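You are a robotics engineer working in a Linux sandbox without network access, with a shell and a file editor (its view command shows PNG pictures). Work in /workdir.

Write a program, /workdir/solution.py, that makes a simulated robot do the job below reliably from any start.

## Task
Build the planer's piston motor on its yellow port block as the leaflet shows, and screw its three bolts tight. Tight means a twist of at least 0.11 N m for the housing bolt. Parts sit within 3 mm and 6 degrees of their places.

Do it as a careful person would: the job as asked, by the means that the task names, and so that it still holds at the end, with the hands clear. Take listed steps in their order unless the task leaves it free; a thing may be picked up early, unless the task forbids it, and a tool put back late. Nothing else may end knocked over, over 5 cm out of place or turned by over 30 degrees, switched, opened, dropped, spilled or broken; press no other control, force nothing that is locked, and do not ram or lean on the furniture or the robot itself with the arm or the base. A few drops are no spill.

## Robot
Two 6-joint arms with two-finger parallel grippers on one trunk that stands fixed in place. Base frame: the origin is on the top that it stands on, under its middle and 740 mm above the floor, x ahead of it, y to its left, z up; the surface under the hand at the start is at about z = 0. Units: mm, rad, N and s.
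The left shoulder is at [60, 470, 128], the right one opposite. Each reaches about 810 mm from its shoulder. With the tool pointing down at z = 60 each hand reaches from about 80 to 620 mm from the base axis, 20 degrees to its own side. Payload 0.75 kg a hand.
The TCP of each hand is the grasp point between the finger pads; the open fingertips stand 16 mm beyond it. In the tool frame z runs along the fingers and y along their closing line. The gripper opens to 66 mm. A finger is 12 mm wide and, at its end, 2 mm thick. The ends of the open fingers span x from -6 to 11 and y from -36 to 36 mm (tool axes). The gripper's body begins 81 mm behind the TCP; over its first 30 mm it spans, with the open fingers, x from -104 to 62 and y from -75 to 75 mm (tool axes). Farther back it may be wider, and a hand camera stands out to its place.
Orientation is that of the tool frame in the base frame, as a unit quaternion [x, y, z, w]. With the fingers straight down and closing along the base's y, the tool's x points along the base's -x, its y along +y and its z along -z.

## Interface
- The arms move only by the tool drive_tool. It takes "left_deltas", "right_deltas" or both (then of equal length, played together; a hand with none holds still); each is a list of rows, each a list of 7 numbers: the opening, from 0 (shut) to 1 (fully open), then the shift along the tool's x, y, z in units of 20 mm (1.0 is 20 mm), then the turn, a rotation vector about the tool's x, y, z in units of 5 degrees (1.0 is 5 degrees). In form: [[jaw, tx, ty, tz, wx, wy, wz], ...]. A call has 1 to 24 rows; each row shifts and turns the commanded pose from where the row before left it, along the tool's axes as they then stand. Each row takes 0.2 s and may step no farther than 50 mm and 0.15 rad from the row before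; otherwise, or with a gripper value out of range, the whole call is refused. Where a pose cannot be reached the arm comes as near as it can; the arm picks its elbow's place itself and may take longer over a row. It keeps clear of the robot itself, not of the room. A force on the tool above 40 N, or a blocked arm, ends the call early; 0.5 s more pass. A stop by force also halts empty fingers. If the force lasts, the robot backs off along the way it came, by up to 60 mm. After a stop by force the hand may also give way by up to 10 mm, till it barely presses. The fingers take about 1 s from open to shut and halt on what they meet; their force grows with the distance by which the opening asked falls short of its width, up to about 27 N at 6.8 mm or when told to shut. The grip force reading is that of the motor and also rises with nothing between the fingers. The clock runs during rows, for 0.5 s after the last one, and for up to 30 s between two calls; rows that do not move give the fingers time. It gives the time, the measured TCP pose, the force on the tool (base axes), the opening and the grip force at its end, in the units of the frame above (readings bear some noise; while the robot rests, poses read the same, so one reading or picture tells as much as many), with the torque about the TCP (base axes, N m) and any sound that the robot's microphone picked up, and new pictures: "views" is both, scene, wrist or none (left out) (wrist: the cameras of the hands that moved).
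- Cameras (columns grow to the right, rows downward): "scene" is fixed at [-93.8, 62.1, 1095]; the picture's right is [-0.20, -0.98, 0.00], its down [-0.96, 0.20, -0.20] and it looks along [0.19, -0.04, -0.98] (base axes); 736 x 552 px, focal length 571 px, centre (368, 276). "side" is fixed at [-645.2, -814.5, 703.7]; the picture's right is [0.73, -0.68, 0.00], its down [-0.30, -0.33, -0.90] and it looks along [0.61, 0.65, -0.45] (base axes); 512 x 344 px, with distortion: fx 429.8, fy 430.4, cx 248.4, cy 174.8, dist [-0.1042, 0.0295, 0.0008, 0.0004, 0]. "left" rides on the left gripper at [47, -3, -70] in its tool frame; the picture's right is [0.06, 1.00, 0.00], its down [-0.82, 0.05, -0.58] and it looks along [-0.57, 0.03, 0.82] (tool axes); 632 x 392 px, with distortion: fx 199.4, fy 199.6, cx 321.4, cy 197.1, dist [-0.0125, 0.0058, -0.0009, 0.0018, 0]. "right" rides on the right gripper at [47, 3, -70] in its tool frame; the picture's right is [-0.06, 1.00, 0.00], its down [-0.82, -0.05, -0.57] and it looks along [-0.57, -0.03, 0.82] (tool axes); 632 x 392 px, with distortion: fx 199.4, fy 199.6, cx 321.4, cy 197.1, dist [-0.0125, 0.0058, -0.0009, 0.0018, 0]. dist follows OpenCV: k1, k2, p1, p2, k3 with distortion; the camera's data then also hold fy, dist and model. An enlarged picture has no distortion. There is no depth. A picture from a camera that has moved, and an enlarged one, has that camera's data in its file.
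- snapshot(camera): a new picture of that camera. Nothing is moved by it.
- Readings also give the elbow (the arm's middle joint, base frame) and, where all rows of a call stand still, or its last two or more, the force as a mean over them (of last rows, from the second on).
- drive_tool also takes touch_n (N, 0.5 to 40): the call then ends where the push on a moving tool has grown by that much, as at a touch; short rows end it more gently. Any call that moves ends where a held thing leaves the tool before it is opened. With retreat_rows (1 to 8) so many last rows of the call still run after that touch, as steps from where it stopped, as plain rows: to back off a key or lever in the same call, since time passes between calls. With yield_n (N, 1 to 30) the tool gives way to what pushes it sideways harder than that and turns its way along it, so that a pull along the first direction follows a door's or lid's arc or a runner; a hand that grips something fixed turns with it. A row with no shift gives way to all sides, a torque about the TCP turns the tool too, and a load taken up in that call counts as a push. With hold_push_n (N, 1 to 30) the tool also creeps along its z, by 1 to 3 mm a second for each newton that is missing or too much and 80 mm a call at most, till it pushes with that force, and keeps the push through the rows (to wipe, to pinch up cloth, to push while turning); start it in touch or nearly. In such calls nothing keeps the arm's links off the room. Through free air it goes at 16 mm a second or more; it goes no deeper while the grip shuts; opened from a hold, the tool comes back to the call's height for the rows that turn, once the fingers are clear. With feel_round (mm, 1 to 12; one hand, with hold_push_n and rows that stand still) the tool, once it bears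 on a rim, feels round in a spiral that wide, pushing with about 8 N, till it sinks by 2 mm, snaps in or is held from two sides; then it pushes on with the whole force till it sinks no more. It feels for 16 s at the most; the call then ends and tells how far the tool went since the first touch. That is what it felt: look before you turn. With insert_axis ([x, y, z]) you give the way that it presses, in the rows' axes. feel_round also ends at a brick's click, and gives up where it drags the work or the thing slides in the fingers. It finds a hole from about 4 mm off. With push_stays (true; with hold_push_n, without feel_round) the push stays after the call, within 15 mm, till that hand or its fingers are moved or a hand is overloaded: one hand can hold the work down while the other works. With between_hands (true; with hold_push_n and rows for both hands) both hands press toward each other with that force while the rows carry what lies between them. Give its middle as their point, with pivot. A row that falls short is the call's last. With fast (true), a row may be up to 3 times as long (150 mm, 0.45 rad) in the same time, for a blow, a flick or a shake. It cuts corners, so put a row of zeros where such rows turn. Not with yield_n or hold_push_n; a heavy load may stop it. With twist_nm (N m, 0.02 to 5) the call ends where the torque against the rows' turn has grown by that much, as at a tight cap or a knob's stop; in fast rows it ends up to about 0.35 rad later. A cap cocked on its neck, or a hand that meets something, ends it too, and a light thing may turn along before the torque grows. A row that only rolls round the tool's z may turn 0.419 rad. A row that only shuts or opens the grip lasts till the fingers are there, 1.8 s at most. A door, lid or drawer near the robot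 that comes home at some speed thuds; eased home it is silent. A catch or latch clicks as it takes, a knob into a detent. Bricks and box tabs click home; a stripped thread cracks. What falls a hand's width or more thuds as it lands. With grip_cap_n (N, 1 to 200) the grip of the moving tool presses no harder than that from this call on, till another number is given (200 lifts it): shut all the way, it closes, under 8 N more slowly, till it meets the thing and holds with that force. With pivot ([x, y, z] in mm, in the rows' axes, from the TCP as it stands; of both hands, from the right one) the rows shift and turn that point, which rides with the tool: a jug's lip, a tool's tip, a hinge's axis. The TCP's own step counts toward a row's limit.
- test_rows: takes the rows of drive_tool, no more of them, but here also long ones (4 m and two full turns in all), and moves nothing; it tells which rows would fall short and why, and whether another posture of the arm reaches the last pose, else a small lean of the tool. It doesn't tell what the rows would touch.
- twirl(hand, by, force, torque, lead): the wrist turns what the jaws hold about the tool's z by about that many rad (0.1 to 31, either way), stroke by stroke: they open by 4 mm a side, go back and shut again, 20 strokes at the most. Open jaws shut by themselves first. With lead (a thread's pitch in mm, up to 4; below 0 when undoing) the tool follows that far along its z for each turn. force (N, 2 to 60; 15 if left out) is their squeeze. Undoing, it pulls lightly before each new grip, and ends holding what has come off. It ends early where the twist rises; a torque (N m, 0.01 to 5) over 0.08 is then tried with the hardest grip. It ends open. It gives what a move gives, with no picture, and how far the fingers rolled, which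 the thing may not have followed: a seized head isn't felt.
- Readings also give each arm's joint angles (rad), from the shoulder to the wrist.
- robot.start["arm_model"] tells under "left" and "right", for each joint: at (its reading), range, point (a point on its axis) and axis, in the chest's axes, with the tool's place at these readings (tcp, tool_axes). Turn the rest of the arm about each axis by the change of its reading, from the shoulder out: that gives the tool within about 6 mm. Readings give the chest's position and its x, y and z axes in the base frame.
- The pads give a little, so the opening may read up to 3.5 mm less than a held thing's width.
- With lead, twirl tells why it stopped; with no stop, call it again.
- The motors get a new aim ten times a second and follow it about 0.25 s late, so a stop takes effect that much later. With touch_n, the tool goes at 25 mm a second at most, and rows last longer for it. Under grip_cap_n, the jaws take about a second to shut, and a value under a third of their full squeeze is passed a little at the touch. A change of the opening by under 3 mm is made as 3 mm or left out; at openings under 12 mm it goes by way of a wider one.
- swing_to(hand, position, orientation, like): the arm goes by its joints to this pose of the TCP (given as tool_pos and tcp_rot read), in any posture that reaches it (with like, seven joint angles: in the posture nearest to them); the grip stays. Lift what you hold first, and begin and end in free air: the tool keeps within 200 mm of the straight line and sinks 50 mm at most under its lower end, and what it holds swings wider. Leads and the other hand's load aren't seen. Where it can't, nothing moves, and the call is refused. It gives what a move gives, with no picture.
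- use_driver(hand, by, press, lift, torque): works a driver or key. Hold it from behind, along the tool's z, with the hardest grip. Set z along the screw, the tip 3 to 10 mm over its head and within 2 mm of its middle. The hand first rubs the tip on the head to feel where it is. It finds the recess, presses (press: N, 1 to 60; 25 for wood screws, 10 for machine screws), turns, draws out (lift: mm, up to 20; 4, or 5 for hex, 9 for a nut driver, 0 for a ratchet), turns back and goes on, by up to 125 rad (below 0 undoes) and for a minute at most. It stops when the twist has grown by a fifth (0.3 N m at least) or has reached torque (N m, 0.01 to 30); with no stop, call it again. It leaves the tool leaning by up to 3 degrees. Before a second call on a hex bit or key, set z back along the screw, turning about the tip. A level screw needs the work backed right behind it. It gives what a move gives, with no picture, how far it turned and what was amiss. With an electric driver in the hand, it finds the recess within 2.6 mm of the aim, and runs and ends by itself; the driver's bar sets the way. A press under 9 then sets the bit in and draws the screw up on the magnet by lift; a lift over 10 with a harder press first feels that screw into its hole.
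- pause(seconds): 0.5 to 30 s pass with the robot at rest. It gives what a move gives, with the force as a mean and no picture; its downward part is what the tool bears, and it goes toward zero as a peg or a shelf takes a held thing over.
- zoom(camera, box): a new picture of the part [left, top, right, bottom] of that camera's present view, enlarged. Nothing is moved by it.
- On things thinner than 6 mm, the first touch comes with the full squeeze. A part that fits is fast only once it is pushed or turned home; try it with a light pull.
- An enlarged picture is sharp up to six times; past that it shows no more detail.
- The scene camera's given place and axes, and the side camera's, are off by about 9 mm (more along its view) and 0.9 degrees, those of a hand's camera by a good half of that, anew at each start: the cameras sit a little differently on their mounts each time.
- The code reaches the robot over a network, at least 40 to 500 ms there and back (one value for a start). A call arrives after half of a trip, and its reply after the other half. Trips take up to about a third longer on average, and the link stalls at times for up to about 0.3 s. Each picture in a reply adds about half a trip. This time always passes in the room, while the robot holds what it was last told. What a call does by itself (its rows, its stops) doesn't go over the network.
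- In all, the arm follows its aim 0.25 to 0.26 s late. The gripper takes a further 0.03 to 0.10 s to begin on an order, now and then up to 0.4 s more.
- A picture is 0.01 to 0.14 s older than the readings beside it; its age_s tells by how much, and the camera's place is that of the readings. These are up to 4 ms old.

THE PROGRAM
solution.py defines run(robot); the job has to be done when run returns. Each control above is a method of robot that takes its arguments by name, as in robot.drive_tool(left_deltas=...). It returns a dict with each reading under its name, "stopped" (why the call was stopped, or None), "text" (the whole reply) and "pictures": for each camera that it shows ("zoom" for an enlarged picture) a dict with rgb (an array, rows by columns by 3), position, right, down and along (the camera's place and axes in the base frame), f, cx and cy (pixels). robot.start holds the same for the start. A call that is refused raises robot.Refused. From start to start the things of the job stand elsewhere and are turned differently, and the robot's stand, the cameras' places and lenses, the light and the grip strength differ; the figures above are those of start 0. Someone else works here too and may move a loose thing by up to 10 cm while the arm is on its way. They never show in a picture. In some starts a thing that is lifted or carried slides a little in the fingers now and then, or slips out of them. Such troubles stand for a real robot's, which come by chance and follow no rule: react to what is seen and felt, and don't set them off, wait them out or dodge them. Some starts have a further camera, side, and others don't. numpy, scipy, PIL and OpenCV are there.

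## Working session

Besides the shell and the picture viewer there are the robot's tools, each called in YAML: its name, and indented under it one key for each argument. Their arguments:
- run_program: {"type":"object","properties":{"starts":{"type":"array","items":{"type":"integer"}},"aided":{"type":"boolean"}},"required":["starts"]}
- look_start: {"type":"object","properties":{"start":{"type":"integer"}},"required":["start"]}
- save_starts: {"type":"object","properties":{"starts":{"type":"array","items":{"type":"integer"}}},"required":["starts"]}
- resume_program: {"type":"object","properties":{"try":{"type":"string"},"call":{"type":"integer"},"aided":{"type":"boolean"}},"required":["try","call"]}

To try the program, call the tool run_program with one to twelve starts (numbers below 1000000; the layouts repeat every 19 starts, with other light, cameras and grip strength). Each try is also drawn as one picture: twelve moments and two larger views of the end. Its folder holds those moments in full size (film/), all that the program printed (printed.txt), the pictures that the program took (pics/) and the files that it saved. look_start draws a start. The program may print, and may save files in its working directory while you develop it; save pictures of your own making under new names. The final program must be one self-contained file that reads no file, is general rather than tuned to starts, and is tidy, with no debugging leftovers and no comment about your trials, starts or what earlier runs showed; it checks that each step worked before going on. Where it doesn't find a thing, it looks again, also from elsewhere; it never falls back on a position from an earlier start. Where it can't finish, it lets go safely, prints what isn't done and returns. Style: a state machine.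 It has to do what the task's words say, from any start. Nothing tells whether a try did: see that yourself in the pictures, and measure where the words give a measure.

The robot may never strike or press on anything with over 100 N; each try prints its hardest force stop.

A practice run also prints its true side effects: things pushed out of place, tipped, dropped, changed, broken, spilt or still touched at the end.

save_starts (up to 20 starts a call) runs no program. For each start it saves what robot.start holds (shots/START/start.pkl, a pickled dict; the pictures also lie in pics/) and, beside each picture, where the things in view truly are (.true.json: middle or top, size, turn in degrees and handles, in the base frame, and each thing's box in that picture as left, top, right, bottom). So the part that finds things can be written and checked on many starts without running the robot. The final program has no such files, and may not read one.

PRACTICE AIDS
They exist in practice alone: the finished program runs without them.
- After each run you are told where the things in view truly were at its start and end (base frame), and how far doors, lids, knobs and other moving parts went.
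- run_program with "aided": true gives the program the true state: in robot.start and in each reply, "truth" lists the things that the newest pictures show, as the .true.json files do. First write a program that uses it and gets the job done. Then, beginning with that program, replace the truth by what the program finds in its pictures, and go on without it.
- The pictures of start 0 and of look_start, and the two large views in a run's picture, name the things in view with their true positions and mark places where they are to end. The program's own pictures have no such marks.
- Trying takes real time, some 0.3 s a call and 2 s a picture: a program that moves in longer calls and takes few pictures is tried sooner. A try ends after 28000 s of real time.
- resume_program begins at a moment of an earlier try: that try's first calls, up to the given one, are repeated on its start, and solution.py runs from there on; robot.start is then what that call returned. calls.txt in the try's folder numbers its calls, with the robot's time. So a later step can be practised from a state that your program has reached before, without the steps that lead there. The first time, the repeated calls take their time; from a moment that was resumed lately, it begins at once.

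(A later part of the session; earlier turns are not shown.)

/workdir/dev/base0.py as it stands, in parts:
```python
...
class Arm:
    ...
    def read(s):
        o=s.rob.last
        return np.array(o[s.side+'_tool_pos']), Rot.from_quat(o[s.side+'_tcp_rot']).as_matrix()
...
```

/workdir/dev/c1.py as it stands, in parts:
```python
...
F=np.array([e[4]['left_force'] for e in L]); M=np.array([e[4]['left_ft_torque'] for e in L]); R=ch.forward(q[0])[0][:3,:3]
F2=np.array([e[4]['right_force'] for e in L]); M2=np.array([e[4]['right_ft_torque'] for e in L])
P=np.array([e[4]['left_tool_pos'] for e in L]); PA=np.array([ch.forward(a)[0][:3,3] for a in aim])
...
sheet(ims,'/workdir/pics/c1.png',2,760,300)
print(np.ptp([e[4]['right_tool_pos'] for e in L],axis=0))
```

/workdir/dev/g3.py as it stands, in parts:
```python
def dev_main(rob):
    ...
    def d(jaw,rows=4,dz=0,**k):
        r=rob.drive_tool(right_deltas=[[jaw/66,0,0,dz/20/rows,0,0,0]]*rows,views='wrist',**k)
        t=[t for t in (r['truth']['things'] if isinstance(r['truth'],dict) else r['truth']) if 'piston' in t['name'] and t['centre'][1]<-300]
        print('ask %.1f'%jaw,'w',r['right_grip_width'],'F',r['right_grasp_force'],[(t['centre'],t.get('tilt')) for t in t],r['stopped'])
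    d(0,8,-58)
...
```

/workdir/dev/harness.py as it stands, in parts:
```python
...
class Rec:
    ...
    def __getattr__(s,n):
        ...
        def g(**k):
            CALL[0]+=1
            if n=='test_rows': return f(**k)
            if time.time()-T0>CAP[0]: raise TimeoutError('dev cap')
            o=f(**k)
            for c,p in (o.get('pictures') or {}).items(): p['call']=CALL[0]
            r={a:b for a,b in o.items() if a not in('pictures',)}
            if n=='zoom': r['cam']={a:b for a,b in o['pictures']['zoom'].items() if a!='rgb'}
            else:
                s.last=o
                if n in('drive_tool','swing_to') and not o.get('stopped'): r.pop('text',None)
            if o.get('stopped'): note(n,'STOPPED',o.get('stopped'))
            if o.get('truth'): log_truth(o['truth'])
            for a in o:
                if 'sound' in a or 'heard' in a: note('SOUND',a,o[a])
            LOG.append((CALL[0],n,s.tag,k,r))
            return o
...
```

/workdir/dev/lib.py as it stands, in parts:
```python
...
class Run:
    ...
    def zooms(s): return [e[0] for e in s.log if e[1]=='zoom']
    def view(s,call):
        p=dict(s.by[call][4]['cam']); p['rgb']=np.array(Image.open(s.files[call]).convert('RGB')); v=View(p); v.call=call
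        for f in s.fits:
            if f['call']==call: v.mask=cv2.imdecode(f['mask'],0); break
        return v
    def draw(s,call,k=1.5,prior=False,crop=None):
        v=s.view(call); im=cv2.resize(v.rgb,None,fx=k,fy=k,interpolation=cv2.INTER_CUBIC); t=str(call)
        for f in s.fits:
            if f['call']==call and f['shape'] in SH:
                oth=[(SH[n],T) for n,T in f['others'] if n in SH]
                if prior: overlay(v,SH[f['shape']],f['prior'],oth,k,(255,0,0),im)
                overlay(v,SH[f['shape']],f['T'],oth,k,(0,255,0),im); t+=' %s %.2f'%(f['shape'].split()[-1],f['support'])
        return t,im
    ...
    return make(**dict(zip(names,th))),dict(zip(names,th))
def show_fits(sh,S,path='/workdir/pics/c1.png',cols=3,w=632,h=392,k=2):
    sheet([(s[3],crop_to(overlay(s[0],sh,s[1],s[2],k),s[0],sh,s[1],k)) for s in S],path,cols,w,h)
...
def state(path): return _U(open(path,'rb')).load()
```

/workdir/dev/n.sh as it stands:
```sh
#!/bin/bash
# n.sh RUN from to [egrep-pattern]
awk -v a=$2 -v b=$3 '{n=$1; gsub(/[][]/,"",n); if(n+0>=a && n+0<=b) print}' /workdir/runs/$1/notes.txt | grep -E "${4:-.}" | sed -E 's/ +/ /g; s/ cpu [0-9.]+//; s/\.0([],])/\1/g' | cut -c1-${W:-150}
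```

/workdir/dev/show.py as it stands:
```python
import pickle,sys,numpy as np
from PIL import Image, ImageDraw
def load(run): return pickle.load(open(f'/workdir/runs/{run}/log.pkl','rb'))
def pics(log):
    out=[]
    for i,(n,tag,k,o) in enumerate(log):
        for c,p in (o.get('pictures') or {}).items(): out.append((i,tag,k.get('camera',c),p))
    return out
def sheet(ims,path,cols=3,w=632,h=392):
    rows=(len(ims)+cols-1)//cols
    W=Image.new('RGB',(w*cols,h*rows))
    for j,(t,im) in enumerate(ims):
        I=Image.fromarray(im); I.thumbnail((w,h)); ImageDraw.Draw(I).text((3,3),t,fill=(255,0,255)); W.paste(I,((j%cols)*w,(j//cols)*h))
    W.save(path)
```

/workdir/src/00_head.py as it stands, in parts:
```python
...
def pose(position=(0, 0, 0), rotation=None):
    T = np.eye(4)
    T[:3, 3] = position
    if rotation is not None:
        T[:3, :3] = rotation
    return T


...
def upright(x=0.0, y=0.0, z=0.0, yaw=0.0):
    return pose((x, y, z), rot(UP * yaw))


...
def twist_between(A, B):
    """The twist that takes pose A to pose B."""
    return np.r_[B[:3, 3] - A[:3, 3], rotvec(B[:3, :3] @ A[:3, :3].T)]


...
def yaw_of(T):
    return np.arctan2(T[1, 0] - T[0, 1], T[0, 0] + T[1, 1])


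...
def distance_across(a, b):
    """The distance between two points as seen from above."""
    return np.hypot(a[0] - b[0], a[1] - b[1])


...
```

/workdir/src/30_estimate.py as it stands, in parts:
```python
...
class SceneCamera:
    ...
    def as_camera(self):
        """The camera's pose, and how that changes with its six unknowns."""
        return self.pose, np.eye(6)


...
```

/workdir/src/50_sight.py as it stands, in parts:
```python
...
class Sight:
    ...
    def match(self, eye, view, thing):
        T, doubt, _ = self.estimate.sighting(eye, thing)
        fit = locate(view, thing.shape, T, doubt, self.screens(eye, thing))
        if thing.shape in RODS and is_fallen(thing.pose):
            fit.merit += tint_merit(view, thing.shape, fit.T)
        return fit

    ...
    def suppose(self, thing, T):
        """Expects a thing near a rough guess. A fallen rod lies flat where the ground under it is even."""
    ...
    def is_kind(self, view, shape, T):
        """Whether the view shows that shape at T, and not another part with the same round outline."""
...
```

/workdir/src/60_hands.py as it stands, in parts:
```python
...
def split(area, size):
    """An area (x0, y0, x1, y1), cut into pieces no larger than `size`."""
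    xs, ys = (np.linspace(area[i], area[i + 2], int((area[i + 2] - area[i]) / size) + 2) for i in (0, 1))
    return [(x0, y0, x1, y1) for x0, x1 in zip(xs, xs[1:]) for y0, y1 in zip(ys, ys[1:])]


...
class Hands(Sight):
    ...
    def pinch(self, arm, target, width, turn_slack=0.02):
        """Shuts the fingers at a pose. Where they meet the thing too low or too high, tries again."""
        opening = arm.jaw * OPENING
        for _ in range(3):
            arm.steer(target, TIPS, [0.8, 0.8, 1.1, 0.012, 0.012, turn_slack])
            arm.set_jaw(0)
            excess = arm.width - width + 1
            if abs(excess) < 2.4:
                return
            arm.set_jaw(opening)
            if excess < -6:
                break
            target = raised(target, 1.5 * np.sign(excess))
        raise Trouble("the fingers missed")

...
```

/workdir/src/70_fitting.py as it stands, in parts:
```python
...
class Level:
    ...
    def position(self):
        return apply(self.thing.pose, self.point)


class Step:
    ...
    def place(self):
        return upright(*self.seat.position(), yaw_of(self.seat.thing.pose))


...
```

```bash
cd /workdir/dev; cat > e1.py <<'E'
from lib import *
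from multiprocessing import Pool
def one(name):
    r=Run(name); out=[]
    for p in sorted(glob.glob(r.dir+'/state_*_check*.pkl')):
        c=int(os.path.basename(p).split('_')[1]); job=state(p)
        if c not in r.files: continue
        v=r.view(c); f=[f for f in r.fits if f['call']==c][-1]; out.append((f['shape'],'true',f['merit'],0,0))
        if not job.steps: continue
        st=job.step; part=st.part; old=part.place
        for k,lv in enumerate([st.seat]+st.gates):
            T=upright(*lv.position(),yaw_of(st.place())); job.suppose(part,T); fit=job.match(job.arm,v,part)
            if fit.count<12: continue
            W=job.arm.as_camera()[0]@fit.T; e=twist_between(T,W)
            like=min([distance_across(o.pose[:3,3],W[:3,3]) for o in job.things if o is not part and o.shape is part.shape]+[99])
            if like>6: out.append((part.shape.name,'absent%d'%k,fit.merit*min(1,fit.count/120)*job.is_kind(v,part.shape,fit.T),np.hypot(*e[:2]),e[2]))
    return out
R=sum(Pool(6).map(one,['040_start%d'%i for i in range(6)]),[])
for key in sorted({r[:2] for r in R}):
    m=sorted([r for r in R if r[:2]==key],key=lambda r:-r[2]); print(key,len(m),'max %.2f med %.2f min %.2f'%(m[0][2],m[len(m)//2][2],m[-1][2]),[tuple(np.round(x[2:],1).tolist()) for x in m[:3]] if key[1]!='true' else '')
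E
nproc; time python3 e1.py
```

```text
2
('ball guide', 'absent0') 6 max 0.18 med 0.18 min 0.17 [(0.2, 3.0, -4.4), (0.2, 3.3, -2.5), (0.2, 3.9, -1.6)]
('ball guide', 'absent1') 6 max 0.15 med 0.13 min 0.11 [(0.1, 4.6, -3.7), (0.1, 2.0, -0.6), (0.1, 1.5, -1.0)]
('ball guide', 'true') 6 max 0.70 med 0.67 min 0.65 
('cylinder barrel', 'absent0') 6 max 0.10 med 0.08 min 0.00 [(0.1, 0.9, -5.0), (0.1, 0.6, -1.5), (0.1, 0.9, -0.1)]
('cylinder barrel', 'absent1') 6 max 0.09 med 0.08 min 0.08 [(0.1, 0.6, -7.9), (0.1, 1.0, -1.5), (0.1, 0.7, -9.1)]
('cylinder barrel', 'true') 6 max 0.76 med 0.72 min 0.62 
('drive shaft', 'absent0') 3 max 0.65 med 0.50 min 0.32 [(0.6, 1.2, 0.1), (0.5, 1.3, -2.0), (0.3, 3.1, 1.3)]
('drive shaft', 'absent1') 3 max 0.25 med 0.20 min 0.17 [(0.3, 3.7, -3.4), (0.2, 1.6, -0.7), (0.2, 6.5, -3.8)]
('drive shaft', 'absent2') 3 max 0.37 med 0.35 min 0.24 [(0.4, 0.2, -0.5), (0.3, 5.6, -0.7), (0.2, 1.6, 2.7)]
('drive shaft', 'absent3') 3 max 0.57 med 0.44 min 0.37 [(0.6, 1.1, -0.4), (0.4, 0.4, -0.7), (0.4, 5.6, 1.9)]
('drive shaft', 'true') 3 max 0.70 med 0.63 min 0.61 
('housing bolt', 'absent0') 5 max 0.33 med 0.28 min 0.05 [(0.3, 4.6, -1.3), (0.3, 5.9, -1.1), (0.3, 5.7, -0.9)]
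('housing bolt', 'absent1') 3 max 0.18 med 0.14 min 0.13 [(0.2, 3.0, 0.0), (0.1, 2.4, -1.8), (0.1, 2.0, -1.7)]
('housing bolt', 'true') 7 max 0.59 med 0.57 min 0.53 
('motor housing', 'absent0') 3 max 0.25 med 0.20 min 0.16 [(0.2, 1.4, 4.9), (0.2, 5.8, -5.1), (0.2, 1.8, 2.5)]
('motor housing', 'absent1') 3 max 0.43 med 0.25 min 0.11 [(0.4, 7.6, 7.2), (0.2, 2.1, -2.3), (0.1, 2.4, -0.1)]
('motor housing', 'absent2') 3 max 0.26 med 0.18 min 0.15 [(0.3, 4.1, 0.5), (0.2, 2.9, 1.0), (0.1, 2.5, -12.9)]
('motor housing', 'absent3') 3 max 0.24 med 0.19 min 0.19 [(0.2, 1.3, 1.2), (0.2, 3.6, -2.0), (0.2, 3.3, -0.6)]
('motor housing', 'true') 3 max 0.69 med 0.64 min 0.63 
('piston', 'absent0') 34 max 0.52 med 0.40 min 0.30 [(0.5, 0.6, -0.5), (0.5, 7.9, 1.3), (0.5, 6.9, -1.5)]
('piston', 'absent1') 45 max 0.38 med 0.19 min 0.09 [(0.4, 16.9, -0.4), (0.3, 15.1, 0.7), (0.3, 0.3, -3.2)]
('piston', 'absent2') 42 max 0.32 med 0.18 min 0.06 [(0.3, 7.2, 1.1), (0.3, 5.8, 3.4), (0.3, 11.2, 2.1)]
('piston', 'true') 43 max 0.96 med 0.83 min 0.58 
('piston retainer', 'absent0') 6 max 0.00 med 0.00 min 0.00 [(0.0, 0.3, -10.7), (0.0, 0.2, -10.7), (0.0, 0.1, -10.8)]
('piston retainer', 'absent1') 6 max 0.00 med 0.00 min 0.00 [(0.0, 0.6, -15.7), (0.0, 0.3, -15.6), (0.0, 0.1, -15.9)]
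('piston retainer', 'true') 5 max 0.58 med 0.56 min 0.53 
('thrust plate', 'absent0') 3 max 0.48 med 0.31 min 0.00 [(0.5, 2.5, -0.5), (0.3, 1.8, -1.8), (0.0, 2.0, 0.2)]
('thrust plate', 'absent1') 3 max 0.00 med 0.00 min 0.00 [(0.0, 7.8, -2.1), (0.0, 5.1, -0.6), (0.0, 4.1, -0.0)]
('thrust plate', 'absent2') 3 max 0.00 med 0.00 min 0.00 [(0.0, 2.6, -1.6), (0.0, 2.2, -0.9), (0.0, 2.5, -1.3)]
('thrust plate', 'true') 3 max 0.77 med 0.75 min 0.72 
('valve plate', 'true') 6 max 0.73 med 0.70 min 0.65 
real	1m45.038s
user	3m26.487s
sys	0m0.611s
```

```bash
cd /workdir/runs; cat 02[5-9]_*/notes.txt 03[0-9]_*/notes.txt 040_*/notes.txt | awk '/ fit /{last=$0} /PLACED/{n=$3; if($4!~/^\[/) n=n"_"$4; s=last; sub(/.*sup /,"",s); split(s,a," "); print n,a[1]}' | sort -k1,1 -k2,2n | awk '{if($1!=p){if(p)print p,c,"low:",l,"max",m; p=$1;c=0;l=""} c++; if(c<=7) l=l" "$2; m=$2} END{print p,c,"low:",l,"max",m}'; grep -h "TROUBLE check" 02[5-9]_*/notes.txt 03[0-9]_*/notes.txt 040_*/notes.txt | cut -d' ' -f2- | sed -E 's/ [0-9]+ / /' | sort | uniq -c
```

```text
ball_guide 41 low:  0.55 0.61 0.62 0.63 0.63 0.64 0.64 max 0.72
cylinder_barrel 41 low:  0.53 0.53 0.62 0.63 0.63 0.63 0.64 max 0.77
drive_shaft 23 low:  0.52 0.54 0.54 0.55 0.56 0.57 0.59 max 0.70
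housing_bolt 59 low:  0.07 0.29 0.35 0.51 0.51 0.51 0.52 max 0.62
motor_housing 22 low:  0.54 0.56 0.60 0.60 0.60 0.61 0.62 max 0.69
piston 304 low:  0.28 0.38 0.58 0.71 0.71 0.72 0.72 max 0.96
piston_retainer 40 low:  0.25 0.48 0.49 0.50 0.50 0.50 0.51 max 0.65
thrust_plate 22 low:  0.65 0.67 0.69 0.71 0.71 0.72 0.72 max 0.82
valve_plate 41 low:  0.58 0.58 0.62 0.63 0.63 0.64 0.65 max 0.77
      1 TROUBLE check housing bolt Trouble('the housing bolt is not where it should be')
      1 TROUBLE check piston Trouble('the piston is not seated')
      1 TROUBLE check piston retainer Trouble('the piston retainer is not where it should be')
```

```bash
cd /workdir/runs; for d in 02[5-9]_* 03[0-9]_* 040_*; do [ -f $d/notes.txt ] && awk -v d=$d '/ fit /{last=$0} /PLACED/{s=last; sub(/.*sup /,"",s); split(s,a," "); if(a[1]<0.47||($3=="piston"&&$4!="retainer"&&a[1]<0.7)){gsub(/ +/," ",last); getline nx; gsub(/ +/," ",$0); print d,substr(last,1,110),"|",substr(nx,1,70)}}' $d/notes.txt; done
```

```text
026_start19 [612] fit housing bolt f 593 sup 0.35 n 361 d [-0.23 0.55 0.33] [-0.33 0.15 -5.88] chi 3.0 cpu 0.11 | [612] STATE fetch housing bolt 1 t=1022
026_start25 [657] fit housing bolt f 571 sup 0.29 n 379 d [-0.18 0.4 -1.64] [ 0.03 -0.2 3.42] chi 1.9 cpu 0.11 | [657] STATE fetch housing bolt 2 t=1135
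027_start28 [149] fit piston retainer f 424 sup 0.25 mer 0.24 d [-0.8 0.38 -1.62] [ 0.12 -0.41 1.37] chi 1.4 cpu 0.28 | [149] STATE recover piston retainer 16 t=296
028_start1 [1661] fit piston f 602 sup 0.28 mer 0.26 d [ 0.54 0.05 -4.33] [-0.6 0.4 -0. ] chi 1.9 cpu 0.07 | [1661] STATE recover piston 12 t=3425
028_start2 [874] fit housing bolt f 507 sup 0.07 mer 0.07 d [-0.08 -0.04 0.49] [-0.66 -0. -8.06] chi 0.6 cpu 0.25 | [874] STATE recover housing bolt 2 t=1554
031_start1 [852] fit piston f 690 sup 0.38 mer 0.38 d [ 0.3 -0.27 -0.27] [ 0.88 0.58 -0.01] chi 0.8 cpu 0.14 | [852] STATE fetch piston 7 t=1492
040_start4 [700] fit piston f 690 sup 0.58 mer 0.58 d [ 0.21 -0.1 -0.48] [-0.23 -0.35 -0. ] chi 0.4 cpu 0.11 | [700] STATE fetch drive shaft 6 t=1273
```

```bash
cd /workdir/dev; python3 - <<'E'
from lib import *
ims=[]
for n,c in [('026_start19',612),('026_start25',657),('027_start28',149),('028_start2',874),('031_start1',852),('040_start4',700)]:
    try:
        r=Run(n); t,im=r.draw(c,1.1); ims.append((n+' '+t,im))
    except Exception as e: print(n,repr(e))
sheet(ims,'/workdir/pics/c1.png',2,695,431)
E
```

```text
026_start19 KeyError(612)
```

View /workdir/pics/c1.png

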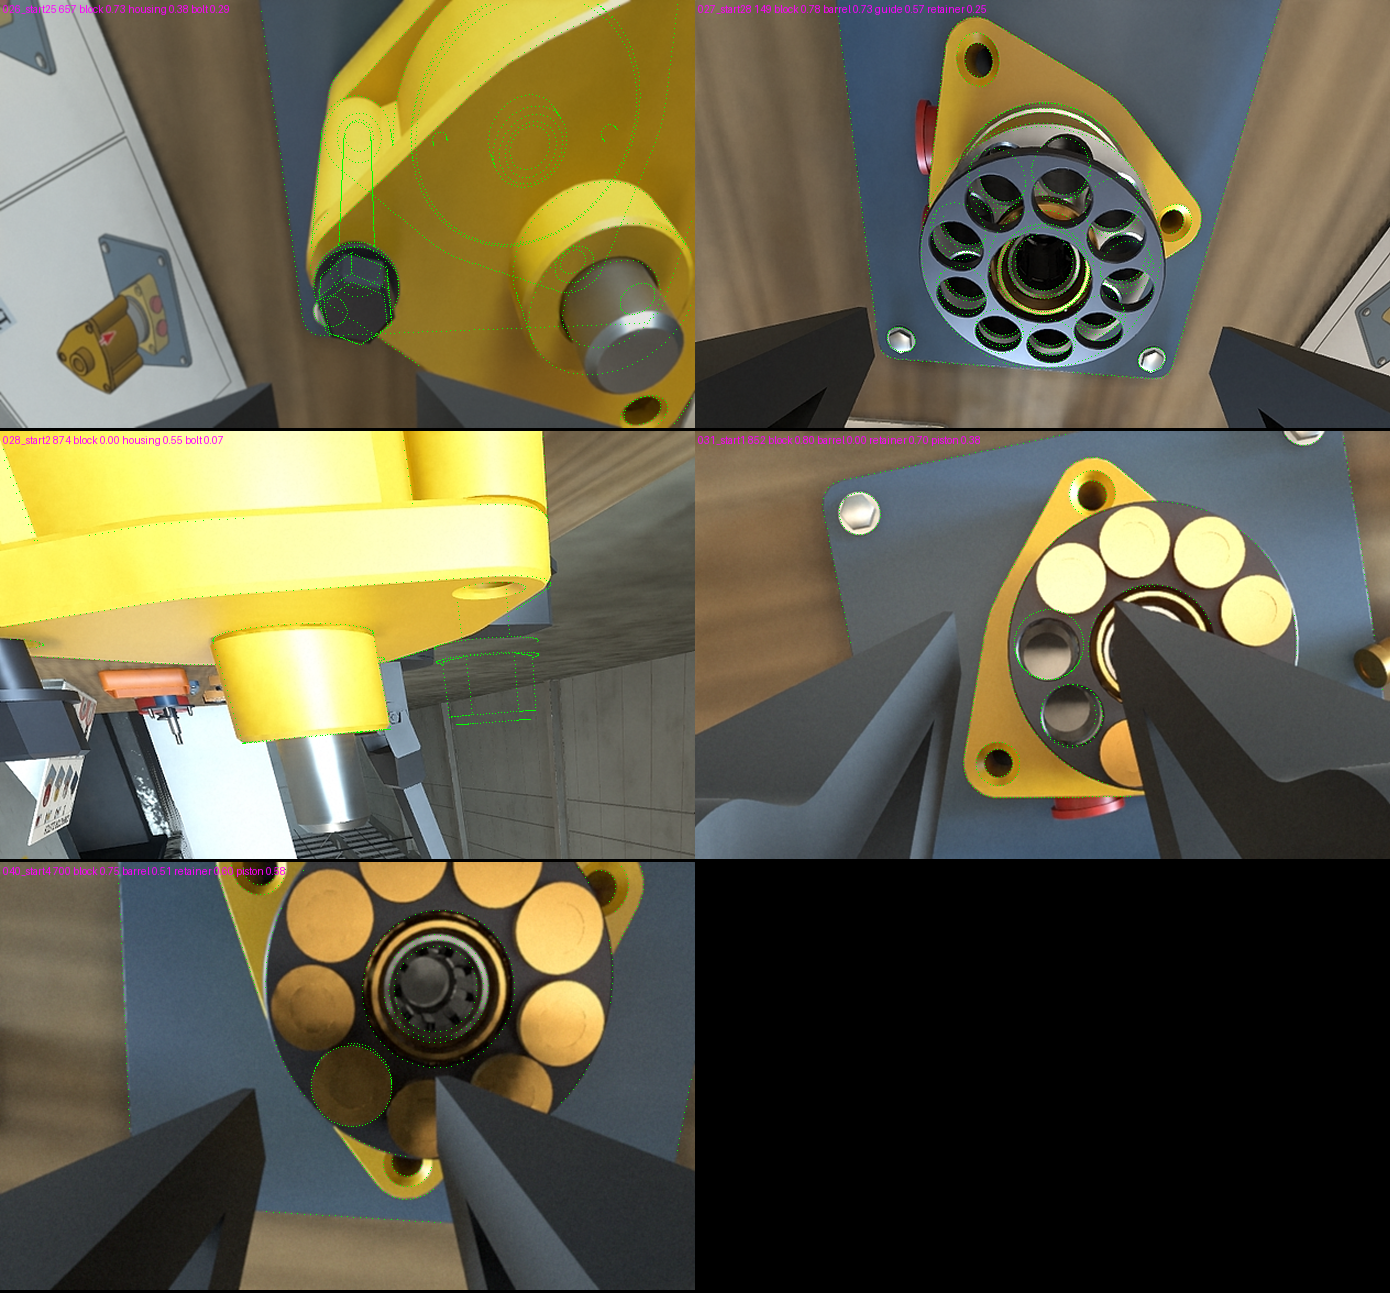

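```bash
cd /workdir/dev; grep -nE "HOLD piston|fingers missed" ../runs/040_start3/notes.txt | tail -16 | cut -c1-150; python3 - <<'E'
from lib import *
r=Run('040_start3')
L=open(r.dir+'/notes.txt').read().split('\n')
cs=[int(l[1:l.index(']')]) for l in L if 'fingers missed' in l]
for c in cs[:3]:
    print('--',c)
    for k in range(c-8,c+1):
        if k in r.by and r.by[k][1]=='drive_tool':
            o=r.by[k][4]; tr=o['truth']; tr=tr['things'] if isinstance(tr,dict) else tr
            print(k,'jaw %.1f'%(66*r.by[k][3]['right_deltas'][-1][0]),o['right_grip_width'],o['right_tool_pos'],o['right_force'],[(t['centre'],t['yaw'],t['tilt']) for t in tr if t['name']=='motor piston' and t['centre'][2]<20])
print(cs,[z for z in r.zooms() if cs[0]-12<z<cs[2]])
E
```

```text
910:[411] HOLD piston 41/14/0.0 cost 0 crowd 0 head 75 lean 0 [ 151.78 -213.78   63.22] tests 1
986:[443] HOLD piston 41/14/0.0 cost 0 crowd 0 head 75 lean 0 [ 151.76 -167.78   63.22] tests 1
1067:[488] HOLD piston 47/14/4.5 cost 4 crowd 2 head 25 lean 0 [ 101.81 -184.77   38.64] tests 1
1282:[580] HOLD piston 47/14/4.5 cost 10 crowd 10 head 80 lean 0 [ 132.66 -235.36   37.94] tests 1
1454:[661] HOLD piston 26/12/1.7 cost 97 crowd 0 head 332 lean -22 [ 54.71 -57.38  20.82] tests 2
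1475:[684] TROUBLE fetch piston 7 Trouble('the fingers missed')
1496:[701] HOLD piston 9/12/2.1 cost 100 crowd 0 head 334 lean -11 [ 67.96 -63.18  21.81] tests 2
1513:[720] TROUBLE fetch piston 7 Trouble('the fingers missed')
1534:[737] HOLD piston 26/12/1.3 cost 102 crowd 0 head 335 lean -33 [ 58.11 -57.49  19.94] tests 2
1551:[756] TROUBLE fetch piston 7 Trouble('the fingers missed')
1572:[772] HOLD piston 9/12/1.7 cost 105 crowd 0 head 335 lean -22 [ 70.55 -63.91  20.99] tests 2
1592:[794] TROUBLE fetch piston 7 Trouble('the fingers missed')
1613:[811] HOLD piston 9/12/1.3 cost 109 crowd 0 head 336 lean -33 [ 73.98 -64.12  19.55] tests 2
1634:[834] TROUBLE fetch piston 7 Trouble('the fingers missed')
1655:[850] HOLD piston 9/12/1.3 cost 114 crowd 0 head 157 lean 33 [ 71.87 -62.73  21.18] tests 2
1672:[868] TROUBLE fetch piston 7 Trouble('the fingers missed')
-- 684
676 jaw 18.0 18.3 [56.1, -59.9, 33.6] [0.9, 0.1, -1.2] [([22.0, -61.0, 6.0], 157.0, 89)]
677 jaw 18.0 18.3 [56.8, -60.0, 26.7] [-0.3, -1.2, -0.4] [([22.0, -61.0, 6.0], 157.0, 89)]
678 jaw 18.0 18.3 [55.7, -61.2, 18.9] [1.0, -2.3, -1.9] [([22.0, -61.0, 6.0], 157.0, 89)]
680 jaw 18.0 18.3 [55.3, -58.5, 19.4] [0.4, 1.5, -0.4] [([22.0, -61.0, 6.0], 157.0, 89)]
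681 jaw 18.0 18.3 [55.5, -58.7, 19.4] [0.1, 0.7, -1.0] [([22.0, -61.0, 6.0], 157.0, 89)]
682 jaw 18.0 18.3 [55.6, -59.7, 19.0] [0.5, 0.9, 0.1] [([22.0, -61.0, 6.0], 157.0, 89)]
683 jaw 0.0 0.0 [55.8, -59.2, 19.2] [-0.3, 1.3, -0.5] [([22.0, -61.0, 6.0], 157.0, 89)]
684 jaw 18.0 18.1 [55.7, -60.0, 19.2] [-0.6, -2.7, -0.6] [([22.0, -61.0, 6.0], 157.0, 89)]
-- 720
712 jaw 18.0 18.5 [68.8, -66.7, 49.4] [0.0, 1.9, 0.1] [([22.0, -61.0, 6.0], 157.0, 89)]
713 jaw 18.0 18.5 [69.4, -65.6, 37.8] [-0.1, 2.8, -0.3] [([22.0, -61.0, 6.0], 157.0, 89)]
715 jaw 18.0 18.5 [69.3, -66.9, 33.7] [-0.4, -1.7, -1.6] [([22.0, -61.0, 6.0], 157.0, 89)]
716 jaw 18.0 18.5 [69.6, -65.8, 27.3] [-0.1, 0.9, -0.1] [([22.0, -61.0, 6.0], 157.0, 89)]
717 jaw 18.0 18.5 [69.8, -66.1, 20.5] [-0.2, 1.3, -0.9] [([22.0, -61.0, 6.0], 157.0, 89)]
719 jaw 0.0 0.0 [69.6, -66.1, 20.7] [-0.1, 1.2, -0.2] [([22.0, -61.0, 6.0], 157.0, 89)]
720 jaw 18.0 18.1 [70.1, -66.4, 20.7] [1.2, 1.9, -0.5] [([22.0, -61.0, 6.0], 157.0, 89)]
-- 756
748 jaw 18.0 18.1 [60.1, -57.5, 49.0] [1.6, 1.9, -1.2] [([22.0, -61.0, 6.0], 157.0, 89)]
749 jaw 18.0 18.1 [60.5, -58.1, 36.6] [1.0, 3.3, -0.3] [([22.0, -61.0, 6.0], 157.0, 89)]
751 jaw 18.0 18.1 [59.8, -58.6, 30.9] [-0.2, 1.5, -0.6] [([22.0, -61.0, 6.0], 157.0, 89)]
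752 jaw 18.0 18.1 [58.8, -59.4, 24.5] [-0.7, 0.5, -0.1] [([22.0, -61.0, 6.0], 157.0, 89)]
753 jaw 18.0 18.1 [58.6, -59.3, 17.0] [0.1, -0.2, -0.6] [([22.0, -61.0, 6.0], 157.0, 89)]
755 jaw 0.0 0.0 [58.5, -59.2, 17.3] [-1.6, -2.1, -1.3] [([22.0, -61.0, 6.0], 157.0, 89)]
756 jaw 18.0 18.1 [58.3, -58.6, 18.1] [0.9, 1.5, -0.2] [([22.0, -61.0, 6.0], 157.0, 89)]
[684, 720, 756, 794, 834, 868] [674, 679, 689, 690, 693, 694, 698, 699, 705, 714, 718, 725, 726, 729, 730, 734, 735, 741, 750, 754]
```

```bash
cd /workdir/dev; W=150 ./n.sh 040_start3 620 702 "CONFIRM|COMB|fit piston|DROPPED" | tail -32; python3 - <<'E'
from lib import *
r=Run('040_start3'); z=[c for c in r.zooms() if 640<c<695]; print(z)
ims=[r.draw(c,1.1) for c in z if any(f['call']==c and f['shape']=='piston' for f in r.fits)][-6:]
sheet(ims,'/workdir/pics/c1.png',2,695,431)
E
```

```text
[642] CONFIRM piston False [ 106.19 -215.3 42.75] 1 -> [ 106.19 -215.3 42.75] 1
[645] fit piston tray f 196 sup 0.81 mer 0.81 d [ 0.09 -0.24 -0.03] [-0.01 0.01 0.08] chi 0.6
[646] fit piston f 433 sup 0.10 mer 0.10 d [ 0.08 0.75 -1.42] [-0.98 -0.43 4.77] chi 0.6
[646] fit piston f 433 sup 0.06 mer 0.06 d [0.17 0.1 0.25] [ 1.03 -0.25 2.88] chi 0.3
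[646] fit piston f 433 sup 0.05 mer 0.05 d [-0.64 0.8 0.03] [ 0.58 -1.98 8.99] chi 0.6
[646] fit piston f 433 sup 0.00 mer 0.00 d [0. 0. 0.] [0. 0. 0.] chi 0.0
[646] fit piston f 433 sup 0.00 mer 0.00 d [0. 0. 0.] [0. 0. 0.] chi 0.0
[646] fit piston f 433 sup 0.08 mer 0.08 d [ 0.65 1.19 -0.52] [ 1.06 -1.56 -1.98] chi 0.4
[646] fit piston f 433 sup 0.05 mer 0.05 d [-0.35 0.91 1.95] [0.22 0.8 0.84] chi 0.6
[646] fit piston f 433 sup 0.07 mer -0.00 d [-2.03 -1.91 14.45] [-2.28 2.66 0.42] chi 4.2
[646] fit piston f 433 sup 0.04 mer 0.03 d [1.68 8.03 1.5 ] [ 8.89 -3.95 -17.45] chi 1.9
[646] fit piston f 433 sup 0.17 mer 0.17 d [ 0.45 -2.69 1.97] [-2.53 -0.61 0.63] chi 0.8
[646] fit piston f 433 sup 0.00 mer 0.00 d [0. 0. 0.] [0. 0. 0.] chi 0.0
[646] COMB [ 27. -248. 227. -48.] -1.3 [[48, -57, 7]]
[649] fit piston tray f 196 sup 0.77 mer 0.76 d [-0.31 -0.17 0.01] [0.04 0.02 0.04] chi 0.9
[650] fit piston f 691 sup 0.12 mer 0.11 d [ 0.05 -5.73 0.24] [ -5.94 0.67 -21.39] chi 1.6
[653] fit piston tray f 196 sup 0.74 mer 0.74 d [ 0.25 -0.13 -0.19] [-0.01 -0. 0.04] chi 0.4
[654] fit piston f 691 sup 0.03 mer 0.03 d [ 0.03 -0.18 0.28] [ 1.56 -0.26 0.64] chi 1.1
[658] fit piston tray f 196 sup 0.77 mer 0.76 d [-0.32 0.19 -1.35] [ 0.09 0.06 -0.03] chi 1.5
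[659] fit piston f 690 sup 0.09 mer 0.08 d [-0.5 0.43 0.1 ] [-1.55 -1.27 0.82] chi 1.7
[659] CONFIRM piston True [ 47.99 -56.67 6.5 ] 89 -> [ 49.35 -54.58 6.16] 90
[665] fit piston tray f 690 sup 0.00 mer 0.00 d [0. 0. 0.] [0. 0. 0.] chi 0.0
[665] fit piston f 690 sup 0.08 mer 0.08 d [-0.71 0.22 0.96] [-0.22 -0.61 0.34] chi 0.6
[674] fit piston f 690 sup 0.05 mer 0.04 d [-1.07 -1.05 -0.56] [ 0.82 -0.23 0.09] chi 1.1
[679] fit piston f 629 sup 0.06 mer 0.05 d [0.64 0.67 0.03] [-0.55 1.37 -0.11] chi 1.4
[689] fit piston tray f 196 sup 0.77 mer 0.77 d [-0.24 -0.82 0.96] [0.03 0.13 0.14] chi 1.4
[690] fit piston f 691 sup 0.12 mer 0.12 d [ 0.16 -1.71 -0.43] [-1.74 0.58 0.51] chi 0.6
[693] fit piston tray f 196 sup 0.73 mer 0.73 d [ 0.35 -0.16 -0.09] [-0.02 0.02 0.08] chi 0.6
[694] fit piston f 691 sup 0.03 mer 0.02 d [-0.09 -0.23 0.52] [ 2.04 -0.98 -0.38] chi 1.7
[698] fit piston tray f 196 sup 0.75 mer 0.74 d [-0.27 0.19 -1.28] [ 0.08 0.06 -0.02] chi 1.4
[699] fit piston f 690 sup 0.09 mer 0.08 d [-0.46 0.46 0.28] [-1.34 -0.33 1.15] chi 1.5
[699] CONFIRM piston True [ 49.41 -54.7 6.26] 90 -> [ 49.89 -54.54 6.55] 89
[641, 642, 645, 646, 649, 650, 653, 654, 658, 659, 665, 674, 679, 689, 690, 693, 694]
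```

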